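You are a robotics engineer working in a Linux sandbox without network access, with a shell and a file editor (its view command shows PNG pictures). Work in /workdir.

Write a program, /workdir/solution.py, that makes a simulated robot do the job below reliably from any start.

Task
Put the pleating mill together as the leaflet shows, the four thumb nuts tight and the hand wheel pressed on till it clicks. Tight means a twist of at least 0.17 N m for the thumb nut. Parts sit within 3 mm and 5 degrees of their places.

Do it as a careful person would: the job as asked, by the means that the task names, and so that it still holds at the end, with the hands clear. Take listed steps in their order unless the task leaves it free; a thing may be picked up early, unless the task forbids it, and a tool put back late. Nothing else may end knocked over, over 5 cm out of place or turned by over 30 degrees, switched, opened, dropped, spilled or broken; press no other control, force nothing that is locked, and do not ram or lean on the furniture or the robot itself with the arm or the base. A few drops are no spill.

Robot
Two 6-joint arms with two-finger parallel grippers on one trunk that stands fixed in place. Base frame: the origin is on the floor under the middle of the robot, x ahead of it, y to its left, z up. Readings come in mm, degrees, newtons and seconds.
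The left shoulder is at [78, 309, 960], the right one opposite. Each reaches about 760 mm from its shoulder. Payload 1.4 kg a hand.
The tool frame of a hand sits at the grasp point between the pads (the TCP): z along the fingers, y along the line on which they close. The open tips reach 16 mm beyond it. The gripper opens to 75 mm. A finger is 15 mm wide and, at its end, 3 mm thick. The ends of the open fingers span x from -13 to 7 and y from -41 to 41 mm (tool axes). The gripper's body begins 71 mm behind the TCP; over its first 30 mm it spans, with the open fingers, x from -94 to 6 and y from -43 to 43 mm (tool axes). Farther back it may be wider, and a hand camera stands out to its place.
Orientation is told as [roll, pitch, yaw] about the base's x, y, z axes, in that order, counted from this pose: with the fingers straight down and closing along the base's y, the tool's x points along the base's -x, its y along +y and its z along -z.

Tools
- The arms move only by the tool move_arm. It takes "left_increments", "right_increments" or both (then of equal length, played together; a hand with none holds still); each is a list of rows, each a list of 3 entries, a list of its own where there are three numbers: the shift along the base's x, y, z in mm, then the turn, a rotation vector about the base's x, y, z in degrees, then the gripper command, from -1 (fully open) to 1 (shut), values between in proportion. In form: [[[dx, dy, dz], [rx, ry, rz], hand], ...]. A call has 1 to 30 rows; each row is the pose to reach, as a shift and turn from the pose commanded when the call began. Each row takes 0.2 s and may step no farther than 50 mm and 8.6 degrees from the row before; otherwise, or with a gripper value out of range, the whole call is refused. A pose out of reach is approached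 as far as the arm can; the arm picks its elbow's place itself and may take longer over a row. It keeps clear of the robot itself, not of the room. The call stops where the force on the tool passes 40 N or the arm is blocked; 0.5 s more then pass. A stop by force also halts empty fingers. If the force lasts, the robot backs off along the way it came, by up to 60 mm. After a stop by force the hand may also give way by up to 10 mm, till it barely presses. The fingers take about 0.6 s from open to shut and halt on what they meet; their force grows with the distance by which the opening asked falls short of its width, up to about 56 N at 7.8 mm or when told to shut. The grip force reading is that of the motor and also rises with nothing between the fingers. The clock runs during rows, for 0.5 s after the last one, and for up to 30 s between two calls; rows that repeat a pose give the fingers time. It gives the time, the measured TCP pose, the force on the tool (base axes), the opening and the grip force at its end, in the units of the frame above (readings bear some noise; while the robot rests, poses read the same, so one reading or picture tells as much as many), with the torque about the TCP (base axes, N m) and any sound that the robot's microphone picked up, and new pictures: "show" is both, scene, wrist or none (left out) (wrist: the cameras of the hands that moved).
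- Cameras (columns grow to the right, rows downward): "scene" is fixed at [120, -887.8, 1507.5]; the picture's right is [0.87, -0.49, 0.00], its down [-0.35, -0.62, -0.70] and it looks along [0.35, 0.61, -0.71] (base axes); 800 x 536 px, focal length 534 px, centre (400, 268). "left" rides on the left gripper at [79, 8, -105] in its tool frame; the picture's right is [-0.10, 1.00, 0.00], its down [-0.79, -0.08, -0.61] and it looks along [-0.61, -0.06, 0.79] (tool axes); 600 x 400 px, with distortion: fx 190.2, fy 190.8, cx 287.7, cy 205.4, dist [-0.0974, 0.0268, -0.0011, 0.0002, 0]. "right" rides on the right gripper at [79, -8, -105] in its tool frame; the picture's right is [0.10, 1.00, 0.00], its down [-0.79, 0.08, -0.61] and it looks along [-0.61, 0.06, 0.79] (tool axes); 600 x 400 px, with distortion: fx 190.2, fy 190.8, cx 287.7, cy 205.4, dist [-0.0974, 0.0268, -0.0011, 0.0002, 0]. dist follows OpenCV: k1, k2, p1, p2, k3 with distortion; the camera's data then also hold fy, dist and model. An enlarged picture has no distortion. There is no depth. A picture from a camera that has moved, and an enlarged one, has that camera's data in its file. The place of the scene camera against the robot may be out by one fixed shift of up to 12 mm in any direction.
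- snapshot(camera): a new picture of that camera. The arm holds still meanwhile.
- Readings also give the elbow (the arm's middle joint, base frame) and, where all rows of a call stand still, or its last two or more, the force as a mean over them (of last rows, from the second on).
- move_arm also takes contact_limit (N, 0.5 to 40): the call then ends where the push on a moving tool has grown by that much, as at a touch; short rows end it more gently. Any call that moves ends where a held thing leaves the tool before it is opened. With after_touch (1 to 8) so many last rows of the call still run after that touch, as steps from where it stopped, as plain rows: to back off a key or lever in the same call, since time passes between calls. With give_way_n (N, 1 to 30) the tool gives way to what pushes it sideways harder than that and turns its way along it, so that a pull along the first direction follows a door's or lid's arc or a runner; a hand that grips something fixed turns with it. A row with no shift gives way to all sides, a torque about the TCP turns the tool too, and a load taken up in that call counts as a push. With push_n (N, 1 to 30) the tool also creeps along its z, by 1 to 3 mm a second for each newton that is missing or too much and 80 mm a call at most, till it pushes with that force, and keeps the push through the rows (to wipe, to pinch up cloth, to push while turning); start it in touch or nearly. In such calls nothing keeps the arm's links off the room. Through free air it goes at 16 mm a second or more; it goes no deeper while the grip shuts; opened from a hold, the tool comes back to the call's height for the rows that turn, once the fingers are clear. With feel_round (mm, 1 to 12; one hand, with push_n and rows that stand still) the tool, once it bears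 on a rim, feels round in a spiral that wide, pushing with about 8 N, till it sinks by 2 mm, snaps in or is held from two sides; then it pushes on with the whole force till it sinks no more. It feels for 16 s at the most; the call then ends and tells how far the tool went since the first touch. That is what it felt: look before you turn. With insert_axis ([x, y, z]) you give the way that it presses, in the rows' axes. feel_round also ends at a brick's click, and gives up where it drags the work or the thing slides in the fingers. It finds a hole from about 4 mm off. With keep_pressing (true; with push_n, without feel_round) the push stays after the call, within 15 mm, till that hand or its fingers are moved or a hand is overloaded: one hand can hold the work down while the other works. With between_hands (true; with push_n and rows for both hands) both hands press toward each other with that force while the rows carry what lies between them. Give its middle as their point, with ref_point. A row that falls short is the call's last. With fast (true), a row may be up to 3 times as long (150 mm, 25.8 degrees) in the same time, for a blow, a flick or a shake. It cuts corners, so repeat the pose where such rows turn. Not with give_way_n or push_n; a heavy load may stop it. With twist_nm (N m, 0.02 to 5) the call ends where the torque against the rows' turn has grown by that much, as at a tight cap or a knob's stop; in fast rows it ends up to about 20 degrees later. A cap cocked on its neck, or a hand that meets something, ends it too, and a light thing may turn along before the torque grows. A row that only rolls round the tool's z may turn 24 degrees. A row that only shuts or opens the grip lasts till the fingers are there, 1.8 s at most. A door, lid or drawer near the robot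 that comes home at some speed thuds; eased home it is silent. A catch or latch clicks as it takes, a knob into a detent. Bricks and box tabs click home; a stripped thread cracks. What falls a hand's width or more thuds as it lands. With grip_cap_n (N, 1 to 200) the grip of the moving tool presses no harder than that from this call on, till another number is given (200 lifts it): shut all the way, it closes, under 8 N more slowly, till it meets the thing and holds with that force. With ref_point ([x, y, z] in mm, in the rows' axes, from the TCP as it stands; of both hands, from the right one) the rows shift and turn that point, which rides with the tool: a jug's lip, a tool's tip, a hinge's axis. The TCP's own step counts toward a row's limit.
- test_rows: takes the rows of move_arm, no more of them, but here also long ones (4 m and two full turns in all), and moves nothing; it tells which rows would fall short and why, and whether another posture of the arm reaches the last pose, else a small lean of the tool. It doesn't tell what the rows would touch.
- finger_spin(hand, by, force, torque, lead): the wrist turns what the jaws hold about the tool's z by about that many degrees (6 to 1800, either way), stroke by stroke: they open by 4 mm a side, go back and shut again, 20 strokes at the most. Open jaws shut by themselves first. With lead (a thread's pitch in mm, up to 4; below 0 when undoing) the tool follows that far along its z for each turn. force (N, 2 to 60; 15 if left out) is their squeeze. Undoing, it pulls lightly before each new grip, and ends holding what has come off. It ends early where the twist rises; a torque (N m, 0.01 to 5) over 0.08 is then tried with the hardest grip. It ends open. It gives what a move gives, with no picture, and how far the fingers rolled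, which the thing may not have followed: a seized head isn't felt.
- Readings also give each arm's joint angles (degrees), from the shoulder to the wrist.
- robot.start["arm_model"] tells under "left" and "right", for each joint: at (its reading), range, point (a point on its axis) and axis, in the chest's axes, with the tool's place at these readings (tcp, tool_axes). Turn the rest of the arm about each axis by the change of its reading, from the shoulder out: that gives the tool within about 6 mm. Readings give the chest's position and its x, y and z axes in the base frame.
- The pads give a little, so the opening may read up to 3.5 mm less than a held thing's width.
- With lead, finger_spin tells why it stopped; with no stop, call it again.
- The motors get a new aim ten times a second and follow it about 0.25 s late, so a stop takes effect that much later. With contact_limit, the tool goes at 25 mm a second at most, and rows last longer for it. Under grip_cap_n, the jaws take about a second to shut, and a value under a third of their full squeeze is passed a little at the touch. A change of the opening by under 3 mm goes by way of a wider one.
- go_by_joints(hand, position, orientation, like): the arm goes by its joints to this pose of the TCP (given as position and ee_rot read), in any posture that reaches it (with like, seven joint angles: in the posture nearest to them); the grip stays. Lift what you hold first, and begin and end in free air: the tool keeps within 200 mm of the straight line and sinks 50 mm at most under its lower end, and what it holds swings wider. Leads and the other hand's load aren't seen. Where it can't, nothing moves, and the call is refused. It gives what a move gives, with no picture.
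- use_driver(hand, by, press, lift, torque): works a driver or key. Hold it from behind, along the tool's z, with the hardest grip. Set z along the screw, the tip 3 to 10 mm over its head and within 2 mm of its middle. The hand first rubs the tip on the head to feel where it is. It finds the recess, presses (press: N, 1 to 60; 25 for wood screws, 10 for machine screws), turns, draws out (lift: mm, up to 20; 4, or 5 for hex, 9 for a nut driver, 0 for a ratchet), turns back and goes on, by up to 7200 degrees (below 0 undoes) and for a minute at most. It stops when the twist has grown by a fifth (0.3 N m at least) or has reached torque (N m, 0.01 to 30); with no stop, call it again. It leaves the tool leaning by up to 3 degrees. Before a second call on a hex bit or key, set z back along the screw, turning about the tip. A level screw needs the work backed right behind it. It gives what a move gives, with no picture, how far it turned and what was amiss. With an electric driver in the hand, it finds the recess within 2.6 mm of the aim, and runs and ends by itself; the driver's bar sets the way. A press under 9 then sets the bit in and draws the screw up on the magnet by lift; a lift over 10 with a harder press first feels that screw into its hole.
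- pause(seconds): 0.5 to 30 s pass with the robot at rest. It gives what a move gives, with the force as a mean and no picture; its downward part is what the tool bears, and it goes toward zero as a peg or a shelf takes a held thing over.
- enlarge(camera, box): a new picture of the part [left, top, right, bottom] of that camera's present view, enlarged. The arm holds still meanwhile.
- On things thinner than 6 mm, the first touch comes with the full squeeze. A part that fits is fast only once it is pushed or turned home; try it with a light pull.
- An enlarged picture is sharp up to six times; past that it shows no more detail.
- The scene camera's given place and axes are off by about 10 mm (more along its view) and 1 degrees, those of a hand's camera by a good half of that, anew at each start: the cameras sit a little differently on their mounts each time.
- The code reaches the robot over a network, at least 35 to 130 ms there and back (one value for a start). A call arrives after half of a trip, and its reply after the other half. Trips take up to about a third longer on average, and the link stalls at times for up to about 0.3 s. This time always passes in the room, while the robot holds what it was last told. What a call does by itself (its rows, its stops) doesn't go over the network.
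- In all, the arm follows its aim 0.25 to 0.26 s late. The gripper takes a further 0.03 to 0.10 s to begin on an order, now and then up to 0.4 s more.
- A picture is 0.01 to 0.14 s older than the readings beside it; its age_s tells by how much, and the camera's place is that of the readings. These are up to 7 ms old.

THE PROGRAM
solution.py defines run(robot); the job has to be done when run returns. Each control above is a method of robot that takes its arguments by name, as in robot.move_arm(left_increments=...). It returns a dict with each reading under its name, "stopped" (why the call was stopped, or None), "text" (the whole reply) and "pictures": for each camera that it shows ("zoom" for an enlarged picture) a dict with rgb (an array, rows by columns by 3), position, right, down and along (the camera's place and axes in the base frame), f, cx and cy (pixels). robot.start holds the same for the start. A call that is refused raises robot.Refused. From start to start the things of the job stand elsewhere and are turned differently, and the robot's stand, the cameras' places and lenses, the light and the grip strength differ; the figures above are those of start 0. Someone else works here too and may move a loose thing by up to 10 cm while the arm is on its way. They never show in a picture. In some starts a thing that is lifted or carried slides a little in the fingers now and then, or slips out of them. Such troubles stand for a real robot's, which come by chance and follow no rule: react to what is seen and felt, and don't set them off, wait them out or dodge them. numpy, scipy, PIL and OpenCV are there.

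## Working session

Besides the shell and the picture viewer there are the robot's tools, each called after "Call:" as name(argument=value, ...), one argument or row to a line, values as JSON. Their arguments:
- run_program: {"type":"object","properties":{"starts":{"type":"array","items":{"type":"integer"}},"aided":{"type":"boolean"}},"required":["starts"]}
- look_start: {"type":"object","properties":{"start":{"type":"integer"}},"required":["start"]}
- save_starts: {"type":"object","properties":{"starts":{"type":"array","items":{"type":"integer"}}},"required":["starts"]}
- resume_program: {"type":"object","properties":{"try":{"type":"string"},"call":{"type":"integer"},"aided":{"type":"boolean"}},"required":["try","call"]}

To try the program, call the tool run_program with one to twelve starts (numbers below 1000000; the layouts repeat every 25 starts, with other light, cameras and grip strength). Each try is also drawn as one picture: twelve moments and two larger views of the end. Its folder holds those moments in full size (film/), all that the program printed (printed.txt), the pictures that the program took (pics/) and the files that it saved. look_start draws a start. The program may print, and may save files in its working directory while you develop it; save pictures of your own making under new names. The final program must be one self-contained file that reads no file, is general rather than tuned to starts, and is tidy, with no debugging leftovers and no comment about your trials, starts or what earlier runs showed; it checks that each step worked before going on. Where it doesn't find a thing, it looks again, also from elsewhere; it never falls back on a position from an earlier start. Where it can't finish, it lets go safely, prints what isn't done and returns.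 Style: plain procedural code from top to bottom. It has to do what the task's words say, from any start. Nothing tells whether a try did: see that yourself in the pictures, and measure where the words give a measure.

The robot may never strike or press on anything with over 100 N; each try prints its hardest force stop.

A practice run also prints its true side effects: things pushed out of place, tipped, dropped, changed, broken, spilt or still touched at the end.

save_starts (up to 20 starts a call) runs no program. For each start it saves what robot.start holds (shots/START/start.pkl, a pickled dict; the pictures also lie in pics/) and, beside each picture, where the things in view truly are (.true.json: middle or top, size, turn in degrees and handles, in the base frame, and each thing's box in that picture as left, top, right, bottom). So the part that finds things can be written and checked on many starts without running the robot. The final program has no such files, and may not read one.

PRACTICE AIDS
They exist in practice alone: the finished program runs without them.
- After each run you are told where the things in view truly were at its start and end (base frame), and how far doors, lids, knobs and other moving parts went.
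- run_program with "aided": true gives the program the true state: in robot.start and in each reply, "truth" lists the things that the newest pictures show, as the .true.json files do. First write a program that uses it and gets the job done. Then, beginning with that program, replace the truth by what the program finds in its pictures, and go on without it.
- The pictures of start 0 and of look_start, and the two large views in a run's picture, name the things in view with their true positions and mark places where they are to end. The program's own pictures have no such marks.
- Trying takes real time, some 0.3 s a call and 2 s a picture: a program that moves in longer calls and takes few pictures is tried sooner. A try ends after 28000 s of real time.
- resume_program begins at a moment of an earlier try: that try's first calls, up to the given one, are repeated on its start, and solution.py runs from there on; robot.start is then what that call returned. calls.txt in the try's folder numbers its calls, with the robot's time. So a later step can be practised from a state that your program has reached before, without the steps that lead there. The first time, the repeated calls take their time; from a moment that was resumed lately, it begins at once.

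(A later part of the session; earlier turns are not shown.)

View /workdir/runs/045_start327/film.png

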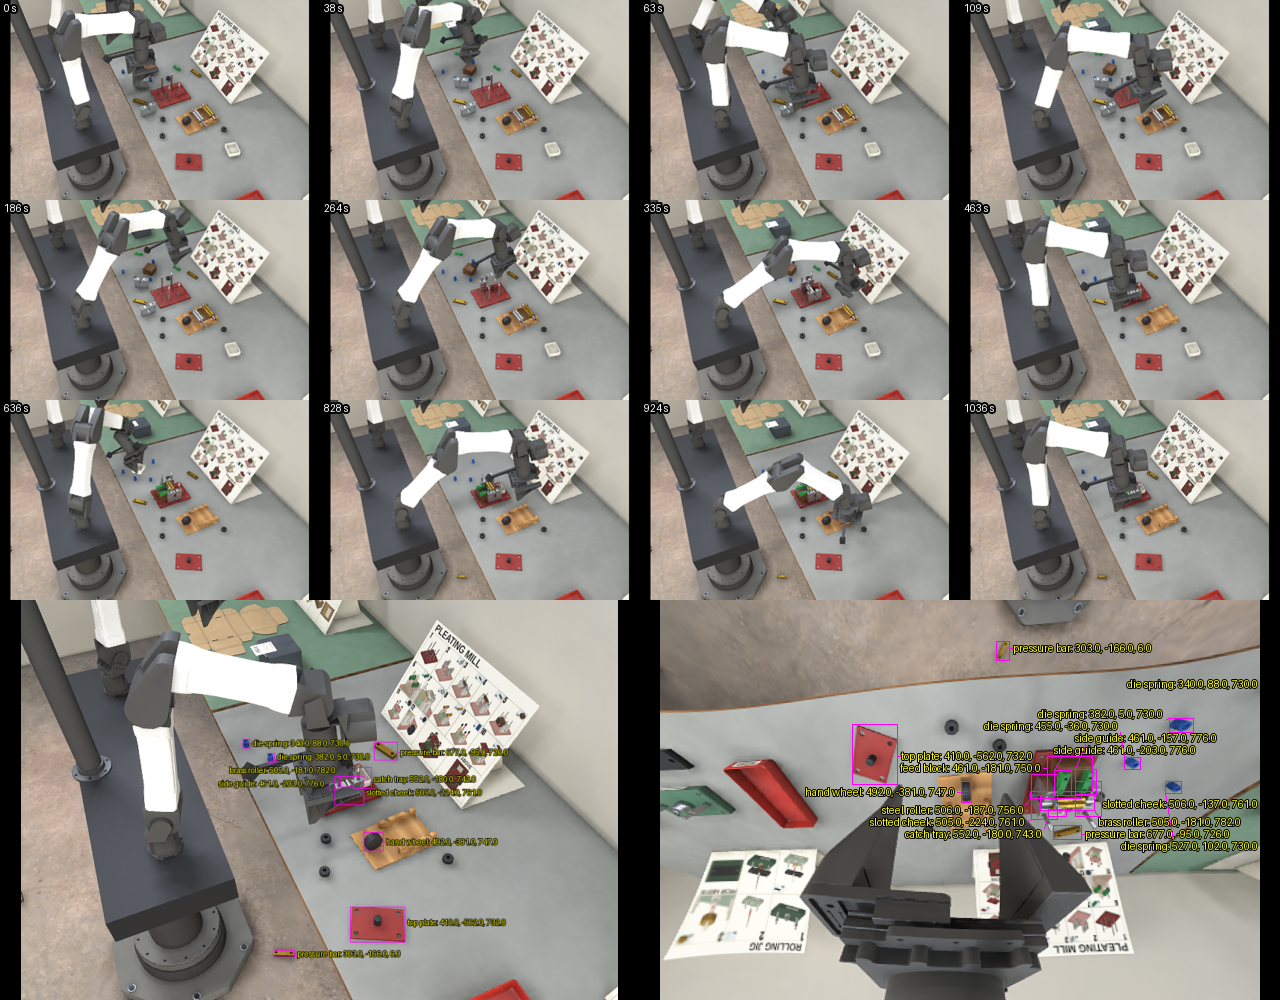

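```bash
cd /workdir; grep -v ' mill ' runs/045_start327/say.txt | cut -c1-190 | awk '/MARK pressure bar/{f=1} f{print; n++} n>45{exit}'
```

```text
 709 c400 v151 MARK pressure bar
 709 c400 v151 PLAN pressure bar right True 7.71 18.00 [30.   0.  18.5] [(array([ 327.08, -142.14,  738.08]), 0, 96), (array([ 477.77, -138.13,  807.5 ]), 0, 35)] [38. 26.]
 716 c402 v152 recheck pressure bar [-0.05 -1.34 -2.73 -0.03  0.02 -0.25] 0.79 [0.79 1.   1.  ]
 719 c403 v152   down [ 0.21 -1.29 -1.47] 1.31
 719 c404 v153 recheck pressure bar [ 0.33 -0.16  0.63 -0.03  0.07  0.02] 0.69 [0.69 1.   1.  ]
 722 c405 v153   down [-0.37  0.33  1.35] 0.50
 723 c406 v153 at grasp [-0.43  0.8   0.34 -0.11  0.13  0.09] [-1.2, -0.3, 2.1]
 724 c407 v153 shut 17.50 52.60
 726 c408 v153 lifted [ 0.05  0.51 27.3 ]
 726 c409 v154 held 4 [ 0.57 -0.41 -0.88 -0.35  0.85  0.03] 0.72
 726 c410 v154 !! move_arm stopped in row 12 (right hand): the held thing left the tool; the commanded pose is now the measured one thud, thud
 729 c410 v154 STOPPED stopped in row 12 (right hand): the held thing left the tool; the commanded pose is now the measured one
 729 c410 v154 ASIDE
 732 c412 v154 opened [1.61 0.29 0.13]
 735 c413 v154 forget pressure bar [ 421.68 -144.98  834.78]
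 738 c416 v155 candidate pressure bar [ 564.21 -388.19  726.03] 0.28
 738 c417 v156 confirm pressure bar [ 564.22 -388.19  726.02] (0, 0, 1) 5.80 0.14 [0.14 0.62 0.73]
 738 c417 v156 candidate pressure bar [ 551.95 -325.99  734.97] 0.20
 738 c418 v157 confirm pressure bar [ 551.36 -325.39  735.03] (0, 1, 0) -176.31 0.14 [0.13 0.85 0.58]
 738 c418 v157 candidate pressure bar [ 535.5  -326.65  735.09] 0.19
 738 c419 v158 confirm pressure bar [ 556.67 -322.58  726.09] (0, 0, 1) 1.37 0.10 [0.12 0.84 0.59]
 744 c422 v159 candidate pressure bar [ 598.92 -338.65  735.07] 0.27
 744 c423 v160 confirm pressure bar [ 599.09 -339.01  735.12] (0, 1, 0) -176.33 0.22 [0.16 0.87 0.65]
 744 c423 v160 candidate pressure bar [ 570.16 -340.53  735.05] 0.27
 744 c424 v161 confirm pressure bar [ 569.7  -340.8   735.07] (0, 1, 0) -176.21 0.19 [0.16 0.87 0.64]
 744 c424 v161 candidate pressure bar [ 605.45 -405.3   735.12] 0.20
 744 c425 v162 confirm pressure bar [ 601.49 -422.34  735.14] (0, 1, 0) -176.18 0.16 [0.21 0.73 0.73]
 751 c428 v163 candidate pressure bar [ 558.16 -332.08  726.06] 0.39
 751 c429 v164 confirm pressure bar [ 557.45 -331.92  726.06] (0, 0, 1) 1.00 0.19 [0.23 0.78 0.67]
 751 c429 v164 candidate pressure bar [ 560.43 -328.99  734.95] 0.38
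 751 c430 v165 confirm pressure bar [ 566.49 -328.41  734.93] (0, 1, 0) 3.42 0.27 [0.29 0.71 0.71]
 751 c430 v165 candidate pressure bar [ 592.74 -339.45  735.  ] 0.32
 751 c431 v166 confirm pressure bar [ 571.16 -332.12  725.98] (0, 0, 1) 3.47 0.25 [0.38 0.73 0.65]
 751 c431 v166 candidate pressure bar [ 527.77 -332.74  725.98] 0.21
 751 c432 v167 confirm pressure bar [ 543.82 -332.46  725.95] (0, 0, 1) 0.82 0.13 [0.15 0.84 0.71]
 763 c436 v168 candidate pressure bar [ 553.68 -320.04  725.97] 0.20
 763 c437 v169 confirm pressure bar [ 559.63 -325.52  726.05] (0, 0, 1) 4.21 0.15 [0.26 0.4  0.29]
 773 c441 v170 candidate pressure bar [ 602.8  -405.04  734.98] 0.18
 773 c442 v171 confirm pressure bar [ 600.49 -412.58  734.86] (0, 1, 0) 3.65 0.16 [0.45 0.28 0.73]
 778 c445 v172 candidate pressure bar [ 585.07 -334.35  725.99] 0.25
 778 c446 v173 confirm pressure bar [ 584.99 -334.22  725.89] (0, 0, 1) 3.28 0.25 [0.31 0.53 0.63]
 784 c449 v174 candidate pressure bar [ 568.56 -417.26  734.93] 0.49
 784 c450 v175 confirm pressure bar [ 568.69 -417.41  734.92] (0, 1, 0) 3.31 0.32 [0.34 0.6  0.93]
 784 c450 v175 PLAN pressure bar right False 26.38 70.00 [ 0.   12.44 12.4 ] [(array([ 567.03, -429.31,  747.35]), 36, 23), (array([381.21, -56.8 , 738.99]), 34, 27)] [75. 75.]
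 797 c453 v176 recheck pressure bar [ 3.58  0.18 -0.65  0.   -0.08  0.  ] 0.23 [0.23 0.59 0.99]
 797 c453 v176 forget pressure bar [ 568.69 -417.41  734.92]
```

```bash
cd /workdir; cat src/h_planning.py
```

```text
# ---------------------------------------------------------------- keeping clear of things

MAP_CORNER, MAP_SIZE = np.array([120, -850]), np.array([760, 1450])
MARGINS = (1.5, 3, 5, 8, 12)
CRUISE, OVER_TABLE = TABLE + 72, 2.4
ROBOT_STAND = box_corners([100, -430, 0], [160, 430, 862])


def surface_points(hulls, gap):
    points = []
    for corners in hulls:
        for a, b, c in corners[ConvexHull(corners).simplices]:
            n = int(3 * max(norm(b - a), norm(c - a), norm(c - b)) / gap) + 1
            shares = grid(np.arange(n + 1), np.arange(n + 1)) / n
            points.append(a + shares[shares.sum(1) < 1.001] @ [b - a, c - a])
    points = np.vstack([np.vstack(hulls)] + points)
    return points[np.unique(np.floor(points / gap), axis=0, return_index=True)[1]]


def hand_points(hand, opening):
    """Points all over the hand in the tool's frame; the fourth number picks the margin that each one needs."""
    if 'skin' not in arms[hand]:
        hulls = FINGERS[1]['hulls']
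        finger = np.vstack([hulls[0], surface_points(hulls[:1], 4), surface_points(hulls[1:], 7)])
        palm = np.vstack([PALMS[hand]['corners'], surface_points(PALMS[hand]['hulls'], 9)])
        arms[hand]['skin'] = np.c_[finger, finger[:, 2] < -22], palm[palm[:, 2] > -140]
    finger, palm = arms[hand]['skin']
    finger = finger + [0, opening / 2, 0, 0]
    return np.vstack([finger, finger * [1, -1, 1, 1], np.c_[palm, np.full(len(palm), 2)]])


def load_points(hand):
    """The same for the hand as it is now, with what it holds."""
    points, held = hand_points(hand, opening_of(hand)), arms[hand]['held']
    if held is not None:
        part = apply(held['grip'], surface_points(SHAPES[held['kind']]['hulls'], 6))
        points = np.vstack([points, np.c_[part, np.zeros(len(part))]])
    return points


def height_maps(things):
    """For each margin, how high a point has to be over each place to keep that far from the things."""
    ground = np.zeros(MAP_SIZE, np.float32)
    hulls = [ROBOT_STAND] + [apply(T, corners) for shape, T in solids(things) for corners in shape['hulls']]
    for points in sorted(hulls, key=lambda points: points[:, 2].max()):
        cells = np.round((points[:, :2] - MAP_CORNER)[:, ::-1] * 8).astype(np.int32)
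        cv2.fillConvexPoly(ground, cv2.convexHull(cells), float(points[:, 2].max()), shift=3)
    discs = [cv2.getStructuringElement(cv2.MORPH_ELLIPSE, (2 * int(margin) + 1,) * 2) for margin in MARGINS]
    return np.array([cv2.dilate(ground, disc) + margin for disc, margin in zip(discs, MARGINS)])


def table_map():
    """Where the table is sure to be: amid the things that stand on it."""
    table, points = np.zeros(MAP_SIZE, np.uint8), np.vstack([corners_of(thing) for thing in job['things']])
    cv2.fillConvexPoly(table, cv2.convexHull(np.int32(points[:, :2] - MAP_CORNER)[:, ::-1].copy()), 1)
    return cv2.dilate(table, np.ones((17, 17)))


def table_under(thing):
    """The table's height as it appears where this part lies; far out it may seem some millimetres low."""
    return min(TABLE, corners_of(thing)[:, 2].min())


def headroom(poses, points, maps, levels=(0,), floor=TABLE + OVER_TABLE):
    """For each level of margins and each pose, how far the points could sink; below 0 they are too near to something."""
    poses, rooms = np.float32(poses).reshape(-1, 4, 4), []
    xyz, classes = np.float32(np.c_[points[:, :3], np.ones(len(points))].T), points[:, 3].astype(np.int32)
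    for first in range(0, max(len(poses), 1), 300):
        x, y, z = (poses[first:first + 300, axis] @ xyz for axis in range(3))
        cells = (np.clip(x - MAP_CORNER[0] + 0.5, 0, MAP_SIZE[0] - 1).astype(np.int32) * MAP_SIZE[1]
                 + np.clip(y - MAP_CORNER[1] + 0.5, 0, MAP_SIZE[1] - 1).astype(np.int32))
        over_floor = (z - floor - 1.5 * classes).min(1)
        rooms.append([np.minimum((z - maps.ravel()[cells + np.minimum(classes + level, 4) * MAP_SIZE.prod()]).min(1), over_floor)
                      for level in levels])
    return np.concatenate(rooms, 1)


def raised(hand, T, height):
    """The pose T that much higher, tilted outward if the arm would not reach it otherwise."""
    wanted, angle = min(room_to_move(hand, T), 12), np.radians(bearing(hand, T[:3, 3]))
    poses = np.array([pose(T[:3, 3] + [0, 0, height], turn([tilt * np.sin(angle), -tilt * np.cos(angle), 0]) @ T[:3, :3])
                      for tilt in range(20)])
    return poses[np.argmax(np.minimum(room_to_move(hand, poses), wanted))]


def swing(hand, A, B):
    """Rows from A to B along which each joint turns evenly."""
    a, b = joints_for(hand, A)[0], joints_for(hand, B)[0]
    way = [chain(hand, a + (b - a) * share)[0] for share in np.linspace(0, 1, 13)]
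    count = int(12 * np.max(np.divide([distance(*pair) for pair in zip(way[:-1], way[1:])], [44, 7.8]))) + 1
    return [chain(hand, a + (b - a) * share)[0] for share in eased(count, 4 if count > 2 else 2)]


def travel(hand, goal, opening=None):
    """Goes up, over everything and down to the goal; the other arm gets out of the way first."""
    other = HANDS[hand == 'right']
    if not arms[other].get('parked', True):
        park(other)
    arms[hand].update(parked=False, told=None)
    start, maps = tool_pose(hand), height_maps(others_than())
    opening = arms[hand]['opening'] if opening is None else opening
    points = np.vstack([load_points(hand), hand_points(hand, opening)])
    floor = CRUISE if distance(start, goal)[0] > 70 else TABLE + 15
    lifts = np.maximum(-headroom([start, goal], points, maps, (3,), floor)[0], 0)
    for _ in range(12):
        A, B = raised(hand, start, lifts[0]), raised(hand, goal, lifts[1])
        over = swing(hand, A, B)
        rooms = headroom(over, points, maps, (3,), floor - 12)[0]
        if rooms.min() > -1:
            break
        share = (rooms.argmin() + 0.5) / len(over)
        lifts += (3 - rooms.min()) * np.minimum(2 * np.array([1 - share, share]), 1)
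    up = straight(start, A) if lifts[0] > 1 else []
    down = straight(B, goal) if lifts[1] > 1 else []
    return follow(hand, up + over + down, [arms[hand]['opening']] * len(up) + [opening] * len(over + down))


def park(hand):
    travel(hand, pose([330, 400 * SIDE[hand], 960], tool_turn(10 * SIDE[hand], 5)))
    arms[hand]['parked'] = True


# ---------------------------------------------------------------- choosing grasps
# A part is gripped by one of its boxes: middle, half sizes, and the axes along which the fingers may close.
# A box without depth stands for the side of a cylinder.

GRIP_BOXES = {
    'cheek': [((x, 0, 29), (13.8, 9, 29), 'yz') for x in (-21.2, 21.2)] + [((x, 0, 52), (13.8, 9, 6), 'x') for x in (-21.2, 21.2)],
    'steel roller': [((0, 0, 0), (12.7, 30, 0), 'x')],
    'brass roller': [((0, 0, 0), (12.7, 30, 0), 'x')],
    'feed block': [((0, 0, 18), (27.8, 29, 18), 'xyz')],
    'side guide': [((0, 0, 8), (23, 6, 8), 'xyz')],
    'tray': [((0, 0, 11), (20.5, 27.5, 10.5), 'y'), ((0, 0, 11), (25, 23, 10.5), 'x'), ((23.7, 0, 11), (1.3, 21, 10.5), 'x')],
    'pressure bar': [((0, 0, 6), (35, 9, 6), 'xyz')],
    'spring': [((0, 0, 10), (0, 7.5, 10), 'y'), ((0, 0, 10), (5, 5, 10), 'z')],
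    'top plate': [((0, 0, 14), (0, 7.5, 10), 'y')],
    'thumb nut': [((0, 0, 10.5), (0, 11.6, 5.5), 'y'), ((0, 0, 8), (5, 5, 8), 'z')],
    'hand wheel': [((0, 0, 0), (20.3, 9, 0), 'x'), ((0, 0, 0), (14, 9, 14), 'y')],
}
HALF_TURNS = [np.eye(4), pose(R=rz(180))]
ROLLS = [pose(R=ry(angle)) for angle in span(36, 6)]
SPINS = [pose(R=rz(angle)) for angle in range(0, 360, 10)]
SYMMETRIES = {'spring': SPINS, 'thumb nut': SPINS, 'steel roller': ROLLS, 'brass roller': [A @ B for A in HALF_TURNS for B in ROLLS],
              'hand wheel': [pose(R=ry(angle)) for angle in range(0, 360, 6)]}
ENTRIES = {  # heights over its seat: where a part first meets the mill, where it may be let go, where it is safely guided
    'cheek': (102, 0, 20), 'steel roller': (39, 15, 20), 'brass roller': (16, 7.5, 11), 'feed block': (46, 5, 15), 'side guide': (10, 0, 5),
    'tray': (6, 0, 0), 'pressure bar': (44, 0, 15), 'spring': (32, 0, 22), 'top plate': (12, 0, 5), 'thumb nut': (8.3, 0, 0),
    'hand wheel': (11, 0, 0)}
PICK_GAPS = ((10, 0), (5, 1))  # room beside the part for each finger, and its cost
STROKE_ROOM = 15
GRASPS = {}


def penetrates(shape, points, depth=0.0):
    """For each set of points, whether one of them lies in the shape."""
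    result = np.zeros(len(points), bool)
    low, high = shape['corners'].min(0) - 2, shape['corners'].max(0) + 2
    row, column = np.nonzero(np.all((points > low) & (points < high), -1))
    for planes in shape['solids']:
        result[row[(points[row, column] @ planes[:, :3].T + planes[:, 3]).max(1) < -depth]] = True
    return result


def box_grasps(middle, half, axis, up):
    """Tool poses that close on the box along this axis from above, and what speaks against each."""
    y = np.eye(3)[axis]
    frame = pose(middle, np.c_[np.cross(y, up), y, up])
    a, width, b = np.abs(frame[:3, :3].T @ half) * [1, 2, 1]
    face = grid(np.linspace(-a, a, int(a) + 1), [0], np.linspace(-b, b, int(b * (1 if a else 2)) + 1))
    heights = np.arange(max(-b - 9, b - 26) + 1.5, b - 3, 2.5) if b or up[2] else [-7.5, -5, -3, -1.5]
    choices = grid(span(a + 3, 6 if a > 8 else 3), heights, span(52, 4), [0, 180])
    poses = np.array([pose([u, 0, w], tool_turn(0, tilt) @ rz(flip)) @ pose([0, 0, -16]) for u, w, tilt, flip in choices])
    x, _, z = np.einsum('nji,npj->inp', poses[:, :3, :3], face - poses[:, None, :3, 3])
    touch = (x > -7.5) & (x < 6) & (np.abs(z) < 16)
    count = np.maximum(touch.sum(1), 1)
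    mid_x, mid_z = (x * touch).sum(1) / count, (z * touch).sum(1) / count
    spread = np.sqrt((touch * ((x - mid_x[:, None]) ** 2 + (z - mid_z[:, None]) ** 2)).sum(1) / count)
    depth = np.minimum(16 - mid_z, 1.3 * np.minimum(6 - mid_x, mid_x + 7.5))
    keep = (spread > 1.6) & (depth > 2.4) & (choices[:, 2] * np.cos(np.radians(choices[:, 3])) > -38)
    return frame @ poses[keep], np.full(keep.sum(), width), 10 / spread[keep] + 14 / depth[keep] + max(width - 60, 0) / 2 + 1.5 * (axis == 0 and 0 < b < 10)


def grasps_of(kind, up=UPRIGHT):
    """All grasps on a part whose axis up points upward, as tool poses in its frame, widths and costs."""
    key, shape = (kind, up), SHAPES[kind]
    if key not in GRASPS:
        found = [box_grasps(middle, np.array(half), 'xyz'.index(axis), np.array(up, float))
                 for middle, half, axes in GRIP_BOXES[kind] for axis in axes if not up['xyz'.index(axis)]]
        poses, widths, costs = (np.concatenate(column) for column in zip(*found))
        if kind == 'top plate':
            poses, widths, costs = np.concatenate([spin @ poses for spin in SPINS[:18]]), np.tile(widths, 18), np.tile(costs, 18)
        lever = poses[:, :3, 3] + 8 * poses[:, :3, 2] - shape['corners'].mean(0)
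        costs = costs + 0.04 * norm(np.cross(lever, up))
        lowest = ((poses[:, :3, :3] @ FINGERS[1]['hulls'][0].T + poses[:, :3, 3:]).transpose(0, 2, 1) @ up).min(1)
        costs[lowest < (shape['corners'] @ up).min() + 2.5] = np.inf
        keep = np.zeros(len(poses), bool)
        for width in np.unique(widths):
            points, rows = hand_points('right', width + 3.5), np.flatnonzero((widths == width) & np.isfinite(costs))
            points = np.c_[points[points[:, 2] > -75, :3], np.ones(np.sum(points[:, 2] > -75))]
            for some in np.array_split(rows, len(rows) // 500 + 1):
                keep[some] = ~penetrates(shape, (poses[some, :3] @ points.T).transpose(0, 2, 1), -1.2)
        GRASPS[key] = poses[keep], widths[keep], costs[keep]
    return GRASPS[key]


def tilt_of(T):
    return np.degrees(np.arccos(np.clip(-T[..., 2, 2], -1, 1)))


def reach_costs(hand, poses, rise=0.0, steepest=56):
    """What speaks against each tool pose as far as the arm goes; with rise it has to move well there and that much higher."""
    room = room_to_move(hand, poses)
    if rise:
        room = np.minimum(room, room_to_move(hand, poses + pose([0, 0, rise]) - np.eye(4))) - 4
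    tilt = tilt_of(poses)
    cost = 0.025 * tilt + (0.01 if rise else 0.004) * np.maximum(tilt - 26, 0) ** 2 + 0.008 * np.maximum(26 - room, 0) ** 2
    return np.where((room >= 0) & (tilt < steepest), cost + 1.5 * np.abs(poses[..., 2, 1]), np.inf)


def crowding_costs(hand, poses, widths, site):
    """What speaks against each tool pose as far as the things round the site go, and the opening that suits there."""
    costs, openings = np.full(len(poses), np.inf), np.zeros(len(poses))
    for width in np.unique(widths):
        for gap, penalty in site['gaps']:
            rows, opening = np.flatnonzero((widths == width) & (costs > penalty)), min(width + 2 * gap, FULL_OPENING)
            free = headroom(poses[rows], hand_points(hand, opening), site['maps'], (0, 1, 2), site['table'] + OVER_TABLE) >= 0
            cost = penalty + np.array([np.inf, 3, 1, 0])[free.sum(0)]
            openings[rows] = np.where(cost < costs[rows], opening, openings[rows])
            costs[rows] = np.minimum(cost, costs[rows])
    return costs, openings


def best_grasp(hand, grasps, sites, limit=np.inf):
    """The cheapest grasp that works at every site. A site offers several part poses, each at a cost of its own.

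    Gives the cost, the grasp, its width, and for each site the number of the pose, the tool's pose and its opening."""
    poses, widths, costs = grasps
    tools = [site['tools'] if 'tools' in site else np.array(site['poses'])[:, None] @ poses for site in sites]
    tables = [reach_costs(hand, tool, site['rise']) + site['costs'] for tool, site in zip(tools, sites)]
    for T in sites[0].get('shunned', ()):
        tables[0] += 4 * (norm((tools[0] - T)[..., :3, 3]) + 50 * norm((tools[0] - T)[..., :3, 2]) < 16)
    openings = [np.full(table.shape, np.nan) for table in tables]
    while True:
        choices, totals = [table.argmin(0) for table in tables], costs + sum(table.min(0) for table in tables)
        order = np.argsort(totals)[:150]
        order = order[totals[order] < limit]
        if not len(order):
            return None
        k = order[0]
        if not any(np.isnan(opening[choice[k], k]) for opening, choice in zip(openings, choices)):
            return {'cost': totals[k], 'hand': hand, 'grasp': poses[k], 'width': widths[k], 'choices': [choice[k] for choice in choices],
                    'tools': [tool[choice[k], k] for tool, choice in zip(tools, choices)],
                    'openings': [opening[choice[k], k] for opening, choice in zip(openings, choices)]}
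        for site, tool, table, opening, choice in zip(sites, tools, tables, openings, choices):
            some = order[np.isnan(opening[choice[order], order]) & np.isfinite(sum(table.min(0)[order] for table in tables))]
            extra, opening[choice[some], some] = crowding_costs(hand, tool[choice[some], some], widths[some], site)
            table[choice[some], some] += extra


def cheapest(plans):
    return min([plan for plan in plans if plan], key=lambda plan: plan['cost'], default=None)


def pick_site(thing):
    poses = [thing['T'] @ same for same in SYMMETRIES.get(thing['kind'], HALF_TURNS)]
    return {'poses': poses, 'costs': 0, 'rise': 0, 'maps': height_maps(others_than(thing)), 'gaps': PICK_GAPS,
            'table': table_under(thing), 'shunned': thing.get('shunned', [])}


def runs_back(good):
    """For each entry of a ring, how many good ones follow it backward without a gap, itself counted."""
    return np.cumprod([np.roll(good, k, 0) for k in range(len(good))], 0).sum(0)


def seat_site(hand, kind, seat):
    """The places in which a part may be let go: its seat, or above it for parts that find the last of the way by themselves.

    The tray is set down short of its place, front edge first. A nut is best put on so that a long clockwise stroke can follow,
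    and the wheel with the camera facing it."""
    entry, drop, _ = ENTRIES[kind]
    places = [(shifted(seat, [0, 0, height]), 0.3 * height) for height in np.arange(0, drop + 1, 2.5)]
    if kind == 'tray':
        places = [(seat @ pose([back - 25, 0, 0], ry(-pitch)) @ pose([25, 0, 0]), 0.02 * (pitch - 14) ** 2 + 0.1 * back)
                  for back in (6, 10) for pitch in range(11, 29, 3)]
    sames = SYMMETRIES.get(kind, HALF_TURNS)
    poses = np.array([job['mill'] @ place @ same for place, _ in places for same in sames])
    costs = np.repeat([cost for _, cost in places], len(sames))[:, None]
    if kind == 'thumb nut':
        strokes = runs_back(room_to_move(hand, poses[:, None] @ grasps_of(kind)[0]) > STROKE_ROOM)
        costs = np.where(strokes > 4, 60 / np.maximum(strokes, 1) + 200 / np.maximum(strokes.max(0), 1) - 13, np.inf)
    if kind == 'hand wheel':
        costs = costs + 30 * (grasps_of(kind)[0][:, 1, 0] > -0.3) - 8
    return {'poses': poses, 'costs': costs, 'rise': entry + 10, 'maps': height_maps(others_than()), 'gaps': ((4, 0), (2.5, 0.7)),
            'table': TABLE, 'parts': [(place, same) for place, _ in places for same in sames]}


def free_places(thing, hands):
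    """The most open places on the table that the hands reach with ease; a long part may fit there in some directions only."""
    radius = norm(SHAPES[thing['kind']]['corners'][:, :2]).max()
    room = cv2.distanceTransform(np.uint8(height_maps(others_than(thing))[0] < TABLE) & job['table'], cv2.DIST_L2, 5)
    places = grid(np.arange(315 + radius, 600, 8), np.arange(-560, 300, 8.0))
    room = room[tuple((places - MAP_CORNER).astype(int).T)] - radius
    far = np.max([norm(places - arm_axis(hand)[:2]) for hand in hands], 0)
    merit, chosen = np.minimum(room, 50) - 15 * (room < 10) - 0.3 * np.maximum(np.abs(far - 420) - 50, 0), []
    merit[room < min(-0.4 * radius, room.max() - 1)] = -np.inf
    while len(chosen) < 6 and np.isfinite(merit.max()):
        chosen.append(places[merit.argmax()])
        merit[norm(places - chosen[-1]) < 45] = -np.inf
    return chosen


def table_site(thing, hands, up):
    """Places on which the part could lie with this axis up, turned in steps of 15 degrees; those too near to something cannot be chosen."""
    poses = [pose([x, y, TABLE], rz(yaw)) @ rest_pose(thing['kind'], up) for x, y in free_places(thing, hands) for yaw in range(0, 360, 15)]
    site, skin = pick_site(thing), surface_points(SHAPES[thing['kind']]['hulls'], 6)
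    free = headroom(poses, np.c_[skin, np.zeros(len(skin))], site['maps'], (3,), 0)[0] >= 0
    return dict(site, shunned=[], table=TABLE, poses=np.array(poses), costs=np.where(free, 0, np.inf)[:, None], gaps=((6, 0), (3, 1)))


def stage_site(thing, hand, then, up):
    """Places to put the part down, each at the cost of taking it up from there with the grasp of the plan then.

    A part that lay with another axis up may be left leaning, and falls the rest of the way by itself."""
    site = table_site(thing, {hand, then['hand']}, then['up'])
    tools = site['poses'] @ then['grasp']
    crowding = crowding_costs(then['hand'], tools, np.full(len(tools), then['width']), dict(site, gaps=PICK_GAPS))[0]
    period = (KINDS[thing['kind']][2] or 15) // 15 if then['up'] == UPRIGHT else 24
    costs = (reach_costs(then['hand'], tools) + crowding).reshape(-1, 24 // period, period)
    costs = np.repeat(costs.min(1, keepdims=True), 24 // period, 1).ravel() + site['costs'][:, 0]
    poses, costs = site['poses'][np.isfinite(costs)], costs[np.isfinite(costs), None]
    if up != then['up']:
        rest, lean = rest_pose(thing['kind'], then['up']), pose(R=turn(20 * np.cross(up, then['up'])))
        lift = pose([0, 0, -apply(rest @ lean, SHAPES[thing['kind']]['corners'])[:, 2].min()])
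        poses, costs = np.vstack([poses, lift @ poses @ lean]), np.vstack([costs, costs + 3])
    return dict(site, poses=poses, costs=costs)


def askew_site(thing, grasps):
    """Picks in which the pads meet the part at a slant and turn it their way as they close."""
    site = pick_site(thing)
    tools = (np.array(site['poses'])[:, None] @ grasps[0])[:, None]
    slants = grid(span(45, 15) if KINDS[thing['kind']][2] else [0], span(20, 10))
    pads, level = tools[..., :3, 3] + 8 * tools[..., :3, 2], np.cross(tools[..., :3, 1], [0, 0, 1])
    turns = slants[:, 0, None, None] * np.array([0, 0, 1]) + slants[:, 1, None, None] * level
    R = Rotation.from_rotvec(turns.reshape(-1, 3), degrees=True).as_matrix().reshape(*turns.shape, 3) @ tools[..., :3, :3]
    tools = np.repeat(tools, len(slants), 1)
    tools[..., :3, :3], tools[..., :3, 3] = R, pads - 8 * R[..., 2]
    return dict(site, tools=tools.reshape(-1, *tools.shape[2:]), costs=np.tile(2 + np.abs(slants) @ [0.04, 0.12], len(tools))[:, None],
                maps=height_maps(others_than()), gaps=((11, 0), (18, 0.2), (28, 0.4), (6, 1)))


def grasps_between(kind, up, other_up):
    """The grasps that come from above in both ways of lying."""
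    grasps = grasps_of(kind, up)
    return [column[grasps[0][:, :3, 2] @ other_up < -0.4] for column in grasps]


def relay_plan(hand, thing, then, limit, askew):
    """Brings the part to where the grasp of the plan then can take it."""
    up = up_of(thing['T'])
    grasps = grasps_between(thing['kind'], up, then['up'])
    if norm(thing['T'][:2, 3] - arm_axis(hand)[:2]) > 740:
        return None
    if askew:
        grasps = [column[(grasps[0][:, :3, 2] @ up > -0.94) & (grasps[0][:, :3, 0] @ up < 0)] for column in grasps]
    if not len(grasps[0]):
        return None
    site = askew_site(thing, grasps) if askew else pick_site(thing)
    tools = site['tools'] if askew else np.array(site['poses'])[:, None] @ grasps[0]
    keep, stage = np.isfinite(reach_costs(hand, tools).min(0)), stage_site(thing, hand, then, up)
    if not keep.any() or not len(stage['poses']):
        return None
    return best_grasp(hand, [column[keep] for column in grasps], [dict(site, tools=tools[:, keep]), stage], limit)


def best_relay(things, then, best):
    """The plan best, or a cheaper one that brings one of the things to where the plan then can begin."""
    for askew, least in ((False, 5), (True, 10)):
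        for thing in things:
            for hand in HANDS:
                extra = then['cost'] - 2 + 6 * thing.get('relays', 0)
                limit = (best['cost'] if best else np.inf) - extra
                plan = relay_plan(hand, thing, then, limit, askew) if limit > least else None
                if plan:
                    best = dict(plan, cost=plan['cost'] + extra, thing=thing, askew=askew)
    return best


def righting_plans(thing, final):
    """For each side on which the part can lie, the best way to stand it upright from a good place."""
    for up in FALLEN.get(thing['kind'], ()):
        grasps = grasps_between(thing['kind'], up, UPRIGHT)
        sites = {hand: [table_site(thing, {hand}, up), stage_site(thing, hand, final, up)] for hand in HANDS}
        plan = cheapest(best_grasp(hand, grasps, sites[hand]) for hand in HANDS if len(sites[hand][1]['poses']))
        if plan:
            yield dict(plan, up=up)


def seating_plan(kind, seat):
    """The sites of a seat for both hands, and the grasp that suits it best or None."""
    sites = {hand: seat_site(hand, kind, seat) for hand in HANDS}
    final = cheapest(best_grasp(hand, grasps_of(kind), [sites[hand]]) for hand in HANDS)
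    return sites, final and dict(final, up=UPRIGHT)


def plan_step(kind, seat):
    """The best way to get a part of this kind toward its seat: straight there, or first to a better place on the table."""
    (sites, final), best = seating_plan(kind, seat), None
    if final is None:
        return None
    things = sorted(things_of(kind, 'loose'), key=lambda thing: norm(thing['T'][:2, 3] - arm_axis(final['hand'])[:2]))
    for thing in things:
        for hand in HANDS if up_of(thing['T']) == UPRIGHT else ():
            plan = best_grasp(hand, grasps_of(kind), [pick_site(thing), sites[hand]], best['cost'] if best else np.inf)
            if plan:
                place, same = sites[hand]['parts'][plan['choices'][1]]
                best = dict(plan, thing=thing, place=place, same=same)
    best = best_relay(things, final, best)
    fallen = [thing for thing in things if up_of(thing['T']) != UPRIGHT]
    for then in righting_plans(fallen[0], final) if fallen and not best else ():
        best = best_relay(fallen, then, best)
    return best


def push_plan(hand, thing, way, length, height, turns, press=0):
    """The best way for the closed finger tips, at this height, to push a part that far along the way; or None.

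    The hand is yawed, tilted and rolled by one of the turns. Where it barely reaches behind the part, it may press on its far edge so deep."""
    middle, tips = corners_of(thing).mean(0), FINGERS[1]['hulls'][0] * [[[1, 1, 1]], [[1, -1, 1]]]
    skin = surface_points([apply(thing['T'], hull) for hull in SHAPES[thing['kind']]['hulls']], 4) - middle
    behind = np.max(-skin[np.abs(np.cross(skin, way)[:, 2]) < 9] @ way, initial=0)
    hands = np.array([pose(R=rz(yaw) @ ry(-tilt) @ rz(roll) @ DOWN) @ pose([3 * bool(press), 0, -16]) for yaw, tilt, roll in turns])
    hands[:, 2, 3] += height - (hands[:, 2, :3] @ tips.reshape(-1, 3).T + hands[:, 2, 3:]).min(1)
    starts = np.concatenate([hands + pose(np.r_[middle[:2], 0] - (behind + gap) * way) - np.eye(4) for gap in range(10 if press else 6, 40, 4)])
    path = np.array([starts + pose(share * (length + 8) * way) - np.eye(4) for share in np.linspace(0, 1, 5)])
    costs, points = reach_costs(hand, starts, 0, 66) + reach_costs(hand, path[-1], 0, 66) / 2, hand_points(hand, 0)
    dips = np.maximum(-headroom(starts, points[points[:, 3] == 0], height_maps([thing]), (1,), 0)[0], 0)
    rows = np.flatnonzero((np.cumsum(dips.reshape(-1, len(hands)) == 0, 0) < 2).ravel() & (dips <= press) & np.isfinite(costs))
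    rooms = headroom(path[:, rows], points, height_maps(others_than(thing)), (0, 1), table_under(thing) + OVER_TABLE)
    rooms = rooms.reshape(2, 5, -1).min(1)
    costs = costs[rows] + 0.3 * dips[rows] + np.array([np.inf, 4, 0])[(rooms >= 0).sum(0)]
    if not np.isfinite(costs).any():
        return None
    row = rows[costs.argmin()]
    return {'cost': costs.min(), 'hand': hand, 'thing': thing, 'tools': path[[0, -1], row], 'shift': length * way, 'dip': dips[row]}


def rake_plans(hand, thing):
    """Ways to draw a part nearer with the broad back of a finger, one for each direction that is free and keeps it on the table."""
    corners, maps = corners_of(thing), height_maps(others_than(thing))
    skin = surface_points([apply(thing['T'], hull) for hull in SHAPES[thing['kind']]['hulls']], 4)
    for course in span(75, 15):
        yaw = bearing(hand, corners.mean(0)) + course
        way = rz(yaw) @ [-1, 0, 0]
        free = headroom([pose(length * way) for length in range(5, 75, 5)], np.c_[skin, np.ones(len(skin))], maps, floor=0)[0] >= 0
        cells = (corners.mean(0) + np.arange(25, 95, 5)[:, None] * way)[:, :2] - MAP_CORNER
        length = 5 * np.cumprod(free & (job['table'][tuple(cells.astype(int).T)] > 0)).sum() - 5
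        height = max(min(corners[:, 2].max() - 8, corners[:, 2].min() + 12), corners[:, 2].min() + 4.5)
        for length in range(length, 15, -20):
            plan = push_plan(hand, thing, way, length, height, grid([yaw], np.arange(0, 66, 2), [-90, 90]), 12)
            if plan:
                yield dict(plan, cost=plan['cost'] - 0.3 * length * np.cos(np.radians(course)))
                break


def rake_plan(things):
    return cheapest(plan for thing in things for hand in HANDS for plan in rake_plans(hand, thing))


def early_plan(thing, seat, built):
    """A way to lift or rake a part from behind the mill, if it will be hard to get at once the parts built are in; or None."""
    near = [min(norm(T[:2, 3] - arm_axis(hand)[:2]) for hand in HANDS) for T in (thing['T'], job['mill'])]
    if near[0] < near[1] or norm((thing['T'] - job['mill'])[:2, 3]) > 250:
        return None
    final = seating_plan(thing['kind'], seat)[1]
    now, things = final and best_relay([thing], final, None), job['things']
    if now is None:
        return rake_plan([thing])
    job['things'] = things + built
    later = best_relay([thing], final, None)
    job['things'] = things
    say('early', thing['kind'], thing['T'][:2, 3], now and now['cost'], later and later['cost'])  # dev
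    return now if later is None or later['cost'] > now['cost'] + 3.5 else None
```

```bash
cd /workdir; python dev/t_calls.py 045_start327 408 412 2>&1 | cut -c1-250 | head -40; cat dev/t_calls.py; cat dev/t_cmd.py
```

```text
410 move_arm r 18 [148.3   3.4  97.3] [-1.5  1.8 43. ] 0.81 -> [ 390.8 -126.2  853.3] [  0.9  -3.2 -24.8] [-0.2  0.1 -0.3] 5.9 stopped in row 12 (right hand): the held thing left the tool; the commanded pose is now the measured one
411 pause r 0    -> [ 390.3 -126.5  853.2] [  0.8  -3.1 -24.8] [-3.1 -0.4 -1. ] 5.9 None
412 move_arm r 3 [-0. -0.  0.] [0. 0. 0.] 0.15 -> [ 391.9 -126.2  853.3] [  1.   -2.9 -24.7] [-2.6 -0.8 -0.2] 32.1 None
import pickle,sys,numpy as np
np.set_printoptions(precision=1,suppress=True,linewidth=200)
L=pickle.load(open('/workdir/runs/%s/log.pkl'%sys.argv[1],'rb'))
for n in range(int(sys.argv[2]),int(sys.argv[3])):
    name,k,r,text=L['calls'][n-L.get('first',0)]
    if name=='enlarge': continue
    rows=k.get('right_increments') or k.get('left_increments'); h='left' if 'left_increments' in k else 'right'
    print(n+1,name,h[0],len(rows or []),np.array(rows[-1][0]) if rows else '',np.array(rows[-1][1]) if rows else '',round(rows[-1][2],2) if rows else '','->',np.array(r[h+'_position']),np.array(r[h+'_ee_rot']),np.array(r[h+'_force']),r[h+'_grip_width'],r.get('stopped'))
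    if len(sys.argv)>4: print('    ',text[:300].replace('\n',' | '))
exec(open('/workdir/dev/dv.py').read())
np.set_printoptions(precision=1)
L=pickle.load(open('/workdir/runs/%s/log.pkl'%sys.argv[1],'rb')); h=sys.argv[4]
C=None
for n,(name,k,r,text) in enumerate(L['calls']):
    if name=='enlarge': continue
    M=read_pose(h,r)
    if C is None: C=M
    rows=k.get(h+'_increments')
    if rows: C=pose(C[:3,3]+rows[-1][0],turn(rows[-1][1])@C[:3,:3])
    if rows and r.get('stopped'): C=M
    if int(sys.argv[2])<=n<int(sys.argv[3]):
        print(n+1,name[:5],len(rows or []),M[:3,3],'cmd-meas',(C-M)[:3,3],turn_of(C[:3,:3]@M[:3,:3].T),'dq',joints_for(h,C)[0]-joints_for(h,M)[0],round(joints_for(h,C)[1]),np.array(r[h+'_force']),r[h+'_grip_width'],'STOP' if r.get('stopped') else '')
```

```bash
cd /workdir; grep -v ' down \| mill ' runs/045_start330/say.txt | cut -c1-190 | awk '/MARK cheek/{f++} f>=2{print; n++} n>50{exit}'
```

```text
 212 c126 v56 MARK cheek
 212 c126 v56 PLAN cheek right False 14.77 18.00 [23.68  0.   47.07] [(array([662.14, -81.59, 764.66]), 41, 23), (array([ 387.3 , -251.49,  767.07]), 32, 71)] [54. 30.]
 222 c129 v57 recheck cheek [ 0.25 -2.84 -1.2  -0.03 -0.06 -0.1 ] 0.89 [1.   0.98 0.89]
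 225 c131 v58 recheck cheek [ 1.23 -0.7   0.07 -0.06 -0.24  0.39] 0.92 [1.   0.96 0.92]
 232 c134 v58 at grasp [ 0.86  1.16  0.16 -0.22  0.38 -0.09] [-3.8, -1.2, -0.5]
 233 c135 v58 shut 17.60 55.90
 235 c136 v58 lifted [-1.53 -0.6  24.97]
 235 c137 v59 held 4 [ 0.84 -0.25  3.05 -0.12 -5.74 -0.51] 0.56
 244 c140 v60 held 0 [-0.19 -0.02  0.15 -0.03  0.06  0.02] 0.57
 247 c142 v60 put [ 0.16 -0.45 -0.64  0.15  0.03 -0.15]
 249 c143 v60 opened [ 0.19 -1.17 -0.28]
 251 c144 v60 PLAN cheek right True 4.01 18.00 [11.87  0.   49.15] [(array([ 404.29, -282.12,  769.15]), 12, 98), (array([ 518.66, -173.76,  780.15]), 12, 59)] [38. 26.]
 254 c146 v61 recheck cheek [ 1.79  0.16 -2.79  0.06  0.05  1.77] 0.90 [1.  1.  0.9]
 256 c148 v62 recheck cheek [ 0.33  0.05 -0.15  0.11  0.07 -0.13] 0.93 [1.   1.   0.93]
 261 c150 v62 at grasp [-0.97  1.19  0.1  -0.11 -0.02 -0.12] [3.4, 1.6, 0.6]
 262 c151 v62 shut 17.90 56.00
 264 c152 v62 lifted [-1.06 -0.16 28.6 ]
 264 c153 v63 held 4 [-2.71 -1.19 -1.33 -1.04  5.6   0.82] 0.37
 270 c157 v65 held 0 [ 0.68  0.34 -0.17  0.18 -0.45 -0.  ] 0.26
 270 c157 v65 held 4 [ 3.49  0.59 -2.56 -0.14 -4.42 -0.54] 0.38
 277 c162 v67 held 0 [ 0.03  0.23 -0.09  0.02  0.02  0.01] 0.35
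 277 c162 v67 line up [  0.17 -12.27   0.74  -2.25   0.26  -0.03] 12.30
 284 c167 v69 held 0 [ 0.02 -0.41 -0.2  -0.3  -0.09 -0.13] 0.26
 284 c167 v69 held 4 [ 1.37 -0.37 -5.71  0.11 -7.18 -0.37] 0.39
 284 c167 v69 line up [-6.71 -9.71 -4.34 -1.19  7.58 -0.32] 11.98
 292 c172 v71 held 0 [-0.08 -0.1   0.13 -0.17  0.1  -0.27] 0.23
 292 c172 v71 held 4 [ 5.44 -0.09  0.96  0.34 -6.35 -0.58] 0.33
 292 c172 v71 line up [-6.91 -5.01  0.07 -0.27  7.7  -0.68] 8.92
 297 c175 v71 !! move_arm stopped in row 8 (right hand): the held thing left the tool; the commanded pose is now the measured one thud
 299 c175 v71 STOPPED stopped in row 8 (right hand): the held thing left the tool; the commanded pose is now the measured one
 301 c176 v71 lower 93.00 [15.94 53.73 96.68  9.08 -3.43  2.01] [-0.2, 0.9, 1.8]
 303 c177 v71 lower 61.50 [16.34 54.13 64.39  9.08 -3.41  2.01] [2.4, 1.5, 2.4]
 305 c178 v71 lower 30.00 [17.12 53.42 33.31  9.14 -3.52  1.97] [0.9, 0.1, 1.9]
 307 c179 v71 lower -1.50 [18.49 52.71  1.72  9.13 -3.51  1.87] [1.6, 1.4, 2.1]
 307 c181 v73 held 0 [-0.01  0.05  0.13  0.04  0.11  0.01] 0.06
 307 c181 v73 held 4 [1.88 0.43 2.09 0.57 1.3  0.3 ] 0.11
 307 c181 v73 held 10 [ 8.87  0.51 13.09  0.81 19.73  0.4 ] 0.17
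 307 c181 v73 IN cheek [18.49 52.71  1.72  9.13 -3.51  1.87] False 0.00
 314 c183 v73 ASIDE
 317 c185 v73 opened [-0.8  -0.68 -1.48]
 320 c186 v73 forget cheek [ 507.27 -167.11  838.21]
 323 c189 v74 candidate cheek [ 587.79 -182.28  766.02] 0.29
 323 c190 v75 confirm cheek [ 587.67 -181.55  766.03] (1, 0, 0) -2.97 0.22 [0.15 0.7  1.  ]
 323 c190 v75 candidate cheek [ 587.85 -182.29  766.01] 0.28
 323 c191 v76 confirm cheek [ 587.64 -181.53  766.01] (1, 0, 0) -2.97 0.22 [0.15 0.71 1.  ]
 323 c191 v76 candidate cheek [ 465.98 -259.58  728.96] 0.26
 323 c192 v77 confirm cheek [ 469.59 -260.31  729.05] (0, 1, 0) -17.50 0.17 [0.08 0.95 0.92]
 323 c192 v77 candidate cheek [ 544.9  -181.63  730.98] 0.25
 323 c193 v78 confirm cheek [ 542.91 -181.59  730.99] (0, 0, 1) 0.98 0.17 [0.14 0.68 1.  ]
 323 c193 v78 candidate cheek [ 469.74 -260.94  729.  ] 0.25
 323 c194 v79 confirm cheek [ 467.18 -259.89  728.97] (0, 1, 0) -13.85 0.21 [0.08 0.94 0.92]
```

```bash
cd /workdir; for r in runs/03[5-9]_* runs/04[0-5]_*; do n=$(grep -c '!!.*left the tool' $r/say.txt 2>/dev/null); a=$(grep -c 'ASIDE' $r/say.txt 2>/dev/null); m=$(grep -c MARK $r/say.txt 2>/dev/null); echo "$r marks=$m left=$n aside=$a $(grep -h 'Not done\|put together' $r/printed.txt | cut -c1-50)"; done 2>/dev/null | awk '{print}' | grep -v 'marks=[0-1] '
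```

```text
runs/035_start225 marks=2 left=1 aside=1 Not done: cheek, steel roller, brass roller, feed 
runs/035_start236 marks=22 left=1 aside=2 The mill is put together: the nuts are tight and t
runs/035_start51 marks=22 left=1 aside=3 The mill is put together: the nuts are tight and t
runs/035_start53 marks=22 left=0 aside=0 The mill is put together: the nuts are tight and t
runs/035_start56 marks=22 left=0 aside=2 The mill is put together: the nuts are tight and t
runs/035_start57 marks=8 left=0 aside=0 Not done: tray, pressure bar, pressure bar, spring
runs/035_start58 marks=22 left=0 aside=0 The mill is put together: the nuts are tight and t
runs/035_start60 marks=19 left=0 aside=1 Not done: thumb nut, hand wheel
runs/036_start250 marks=3 left=0 aside=1 Not done: steel roller, brass roller, feed block, 
runs/036_start251 marks=14 left=0 aside=4 Not done: spring, top plate, thumb nut, thumb nut,
runs/036_start252 marks=14 left=0 aside=7 Not done: spring, top plate, thumb nut, thumb nut,
runs/036_start254 marks=4 left=0 aside=1 Not done: brass roller, feed block, side guide, si
runs/036_start255 marks=13 left=0 aside=7 Not done: spring, spring, top plate, thumb nut, th
runs/036_start257 marks=2 left=0 aside=1 Not done: cheek, steel roller, brass roller, feed 
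runs/036_start259 marks=19 left=0 aside=5 Not done: thumb nut, hand wheel
runs/036_start260 marks=19 left=0 aside=5 Not done: thumb nut, hand wheel
runs/037_start278 marks=6 left=0 aside=0 spring FELL UPRIGHT; thumb nut FELL UPRIGHT; press
runs/037_start281 marks=6 left=0 aside=0 spring FELL UPRIGHT; thumb nut RIGHTED 2; pressure
runs/037_start283 marks=6 left=0 aside=0 spring RIGHTED 1; thumb nut RIGHTED 1; pressure ba
runs/037_start284 marks=6 left=0 aside=0 spring RIGHTED 1; thumb nut FELL UPRIGHT; pressure
runs/038_start12 marks=20 left=0 aside=0 The mill is put together: the nuts are tight and t
runs/038_start13 marks=20 left=0 aside=0 The mill is put together: the nuts are tight and t
runs/038_start14 marks=20 left=1 aside=1 The mill is put together: the nuts are tight and t
runs/038_start15 marks=20 left=0 aside=0 The mill is put together: the nuts are tight and t
runs/038_start16 marks=19 left=0 aside=0 Not done: thumb nut, hand wheel
runs/038_start17 marks=20 left=0 aside=0 The mill is put together: the nuts are tight and t
runs/038_start18 marks=19 left=0 aside=0 Not done: thumb nut, hand wheel
runs/038_start19 marks=20 left=0 aside=1 The mill is put together: the nuts are tight and t
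runs/040_start14 marks=5 left=0 aside=0 The mill is put together: the nuts are tight and t
runs/040_start16 marks=5 left=0 aside=0 The mill is put together: the nuts are tight and t
runs/040_start25 marks=5 left=0 aside=0 The mill is put together: the nuts are tight and t
runs/040_start41 marks=5 left=0 aside=0 The mill is put together: the nuts are tight and t
runs/041_start16 marks=3 left=0 aside=0 The mill is put together: the nuts are tight and t
runs/041_start25 marks=3 left=0 aside=0 The mill is put together: the nuts are tight and t
runs/041_start41 marks=3 left=0 aside=0 The mill is put together: the nuts are tight and t
runs/041_start66 marks=3 left=0 aside=0 The mill is put together: the nuts are tight and t
runs/042_start300 marks=20 left=0 aside=0 The mill is put together: the nuts are tight and t
runs/042_start302 marks=10 left=0 aside=0 Not done: pressure bar, spring, spring, spring, sp
runs/042_start304 marks=20 left=0 aside=0 The mill is put together: the nuts are tight and t
runs/042_start305 marks=2 left=0 aside=0 Not done: cheek, steel roller, brass roller, feed 
runs/042_start307 marks=20 left=0 aside=1 The mill is put together: the nuts are tight and t
runs/042_start310 marks=20 left=0 aside=0 The mill is put together: the nuts are tight and t
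runs/042_start316 marks=20 left=0 aside=0 The mill is put together: the nuts are tight and t
runs/042_start318 marks=20 left=0 aside=1 The mill is put together: the nuts are tight and t
runs/044_start13 marks=3 left=1 aside=1 Not done: steel roller, brass roller, feed block, 
runs/044_start300 marks=3 left=0 aside=0 Not done: steel roller, brass roller, feed block, 
runs/044_start302 marks=5 left=0 aside=0 Not done: feed block, side guide, side guide, tray
runs/044_start305 marks=5 left=0 aside=0 Not done: feed block, side guide, side guide, tray
runs/045_start20 marks=20 left=1 aside=1 The mill is put together: the nuts are tight and t
runs/045_start21 marks=19 left=0 aside=0 Not done: thumb nut, hand wheel
runs/045_start22 marks=20 left=0 aside=0 The mill is put together: the nuts are tight and t
runs/045_start23 marks=19 left=0 aside=0 Not done: thumb nut, hand wheel
runs/045_start24 marks=20 left=1 aside=2 The mill is put together: the nuts are tight and t
runs/045_start301 marks=20 left=0 aside=0 The mill is put together: the nuts are tight and t
runs/045_start309 marks=20 left=2 aside=2 The mill is put together: the nuts are tight and t
runs/045_start313 marks=20 left=1 aside=1 The mill is put together: the nuts are tight and t
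runs/045_start325 marks=20 left=1 aside=1 The mill is put together: the nuts are tight and t
runs/045_start327 marks=9 left=1 aside=1 Not done: pressure bar, pressure bar, spring, spri
runs/045_start328 marks=20 left=0 aside=0 The mill is put together: the nuts are tight and t
runs/045_start330 marks=2 left=1 aside=1 Not done: cheek, steel roller, brass roller, feed 
```

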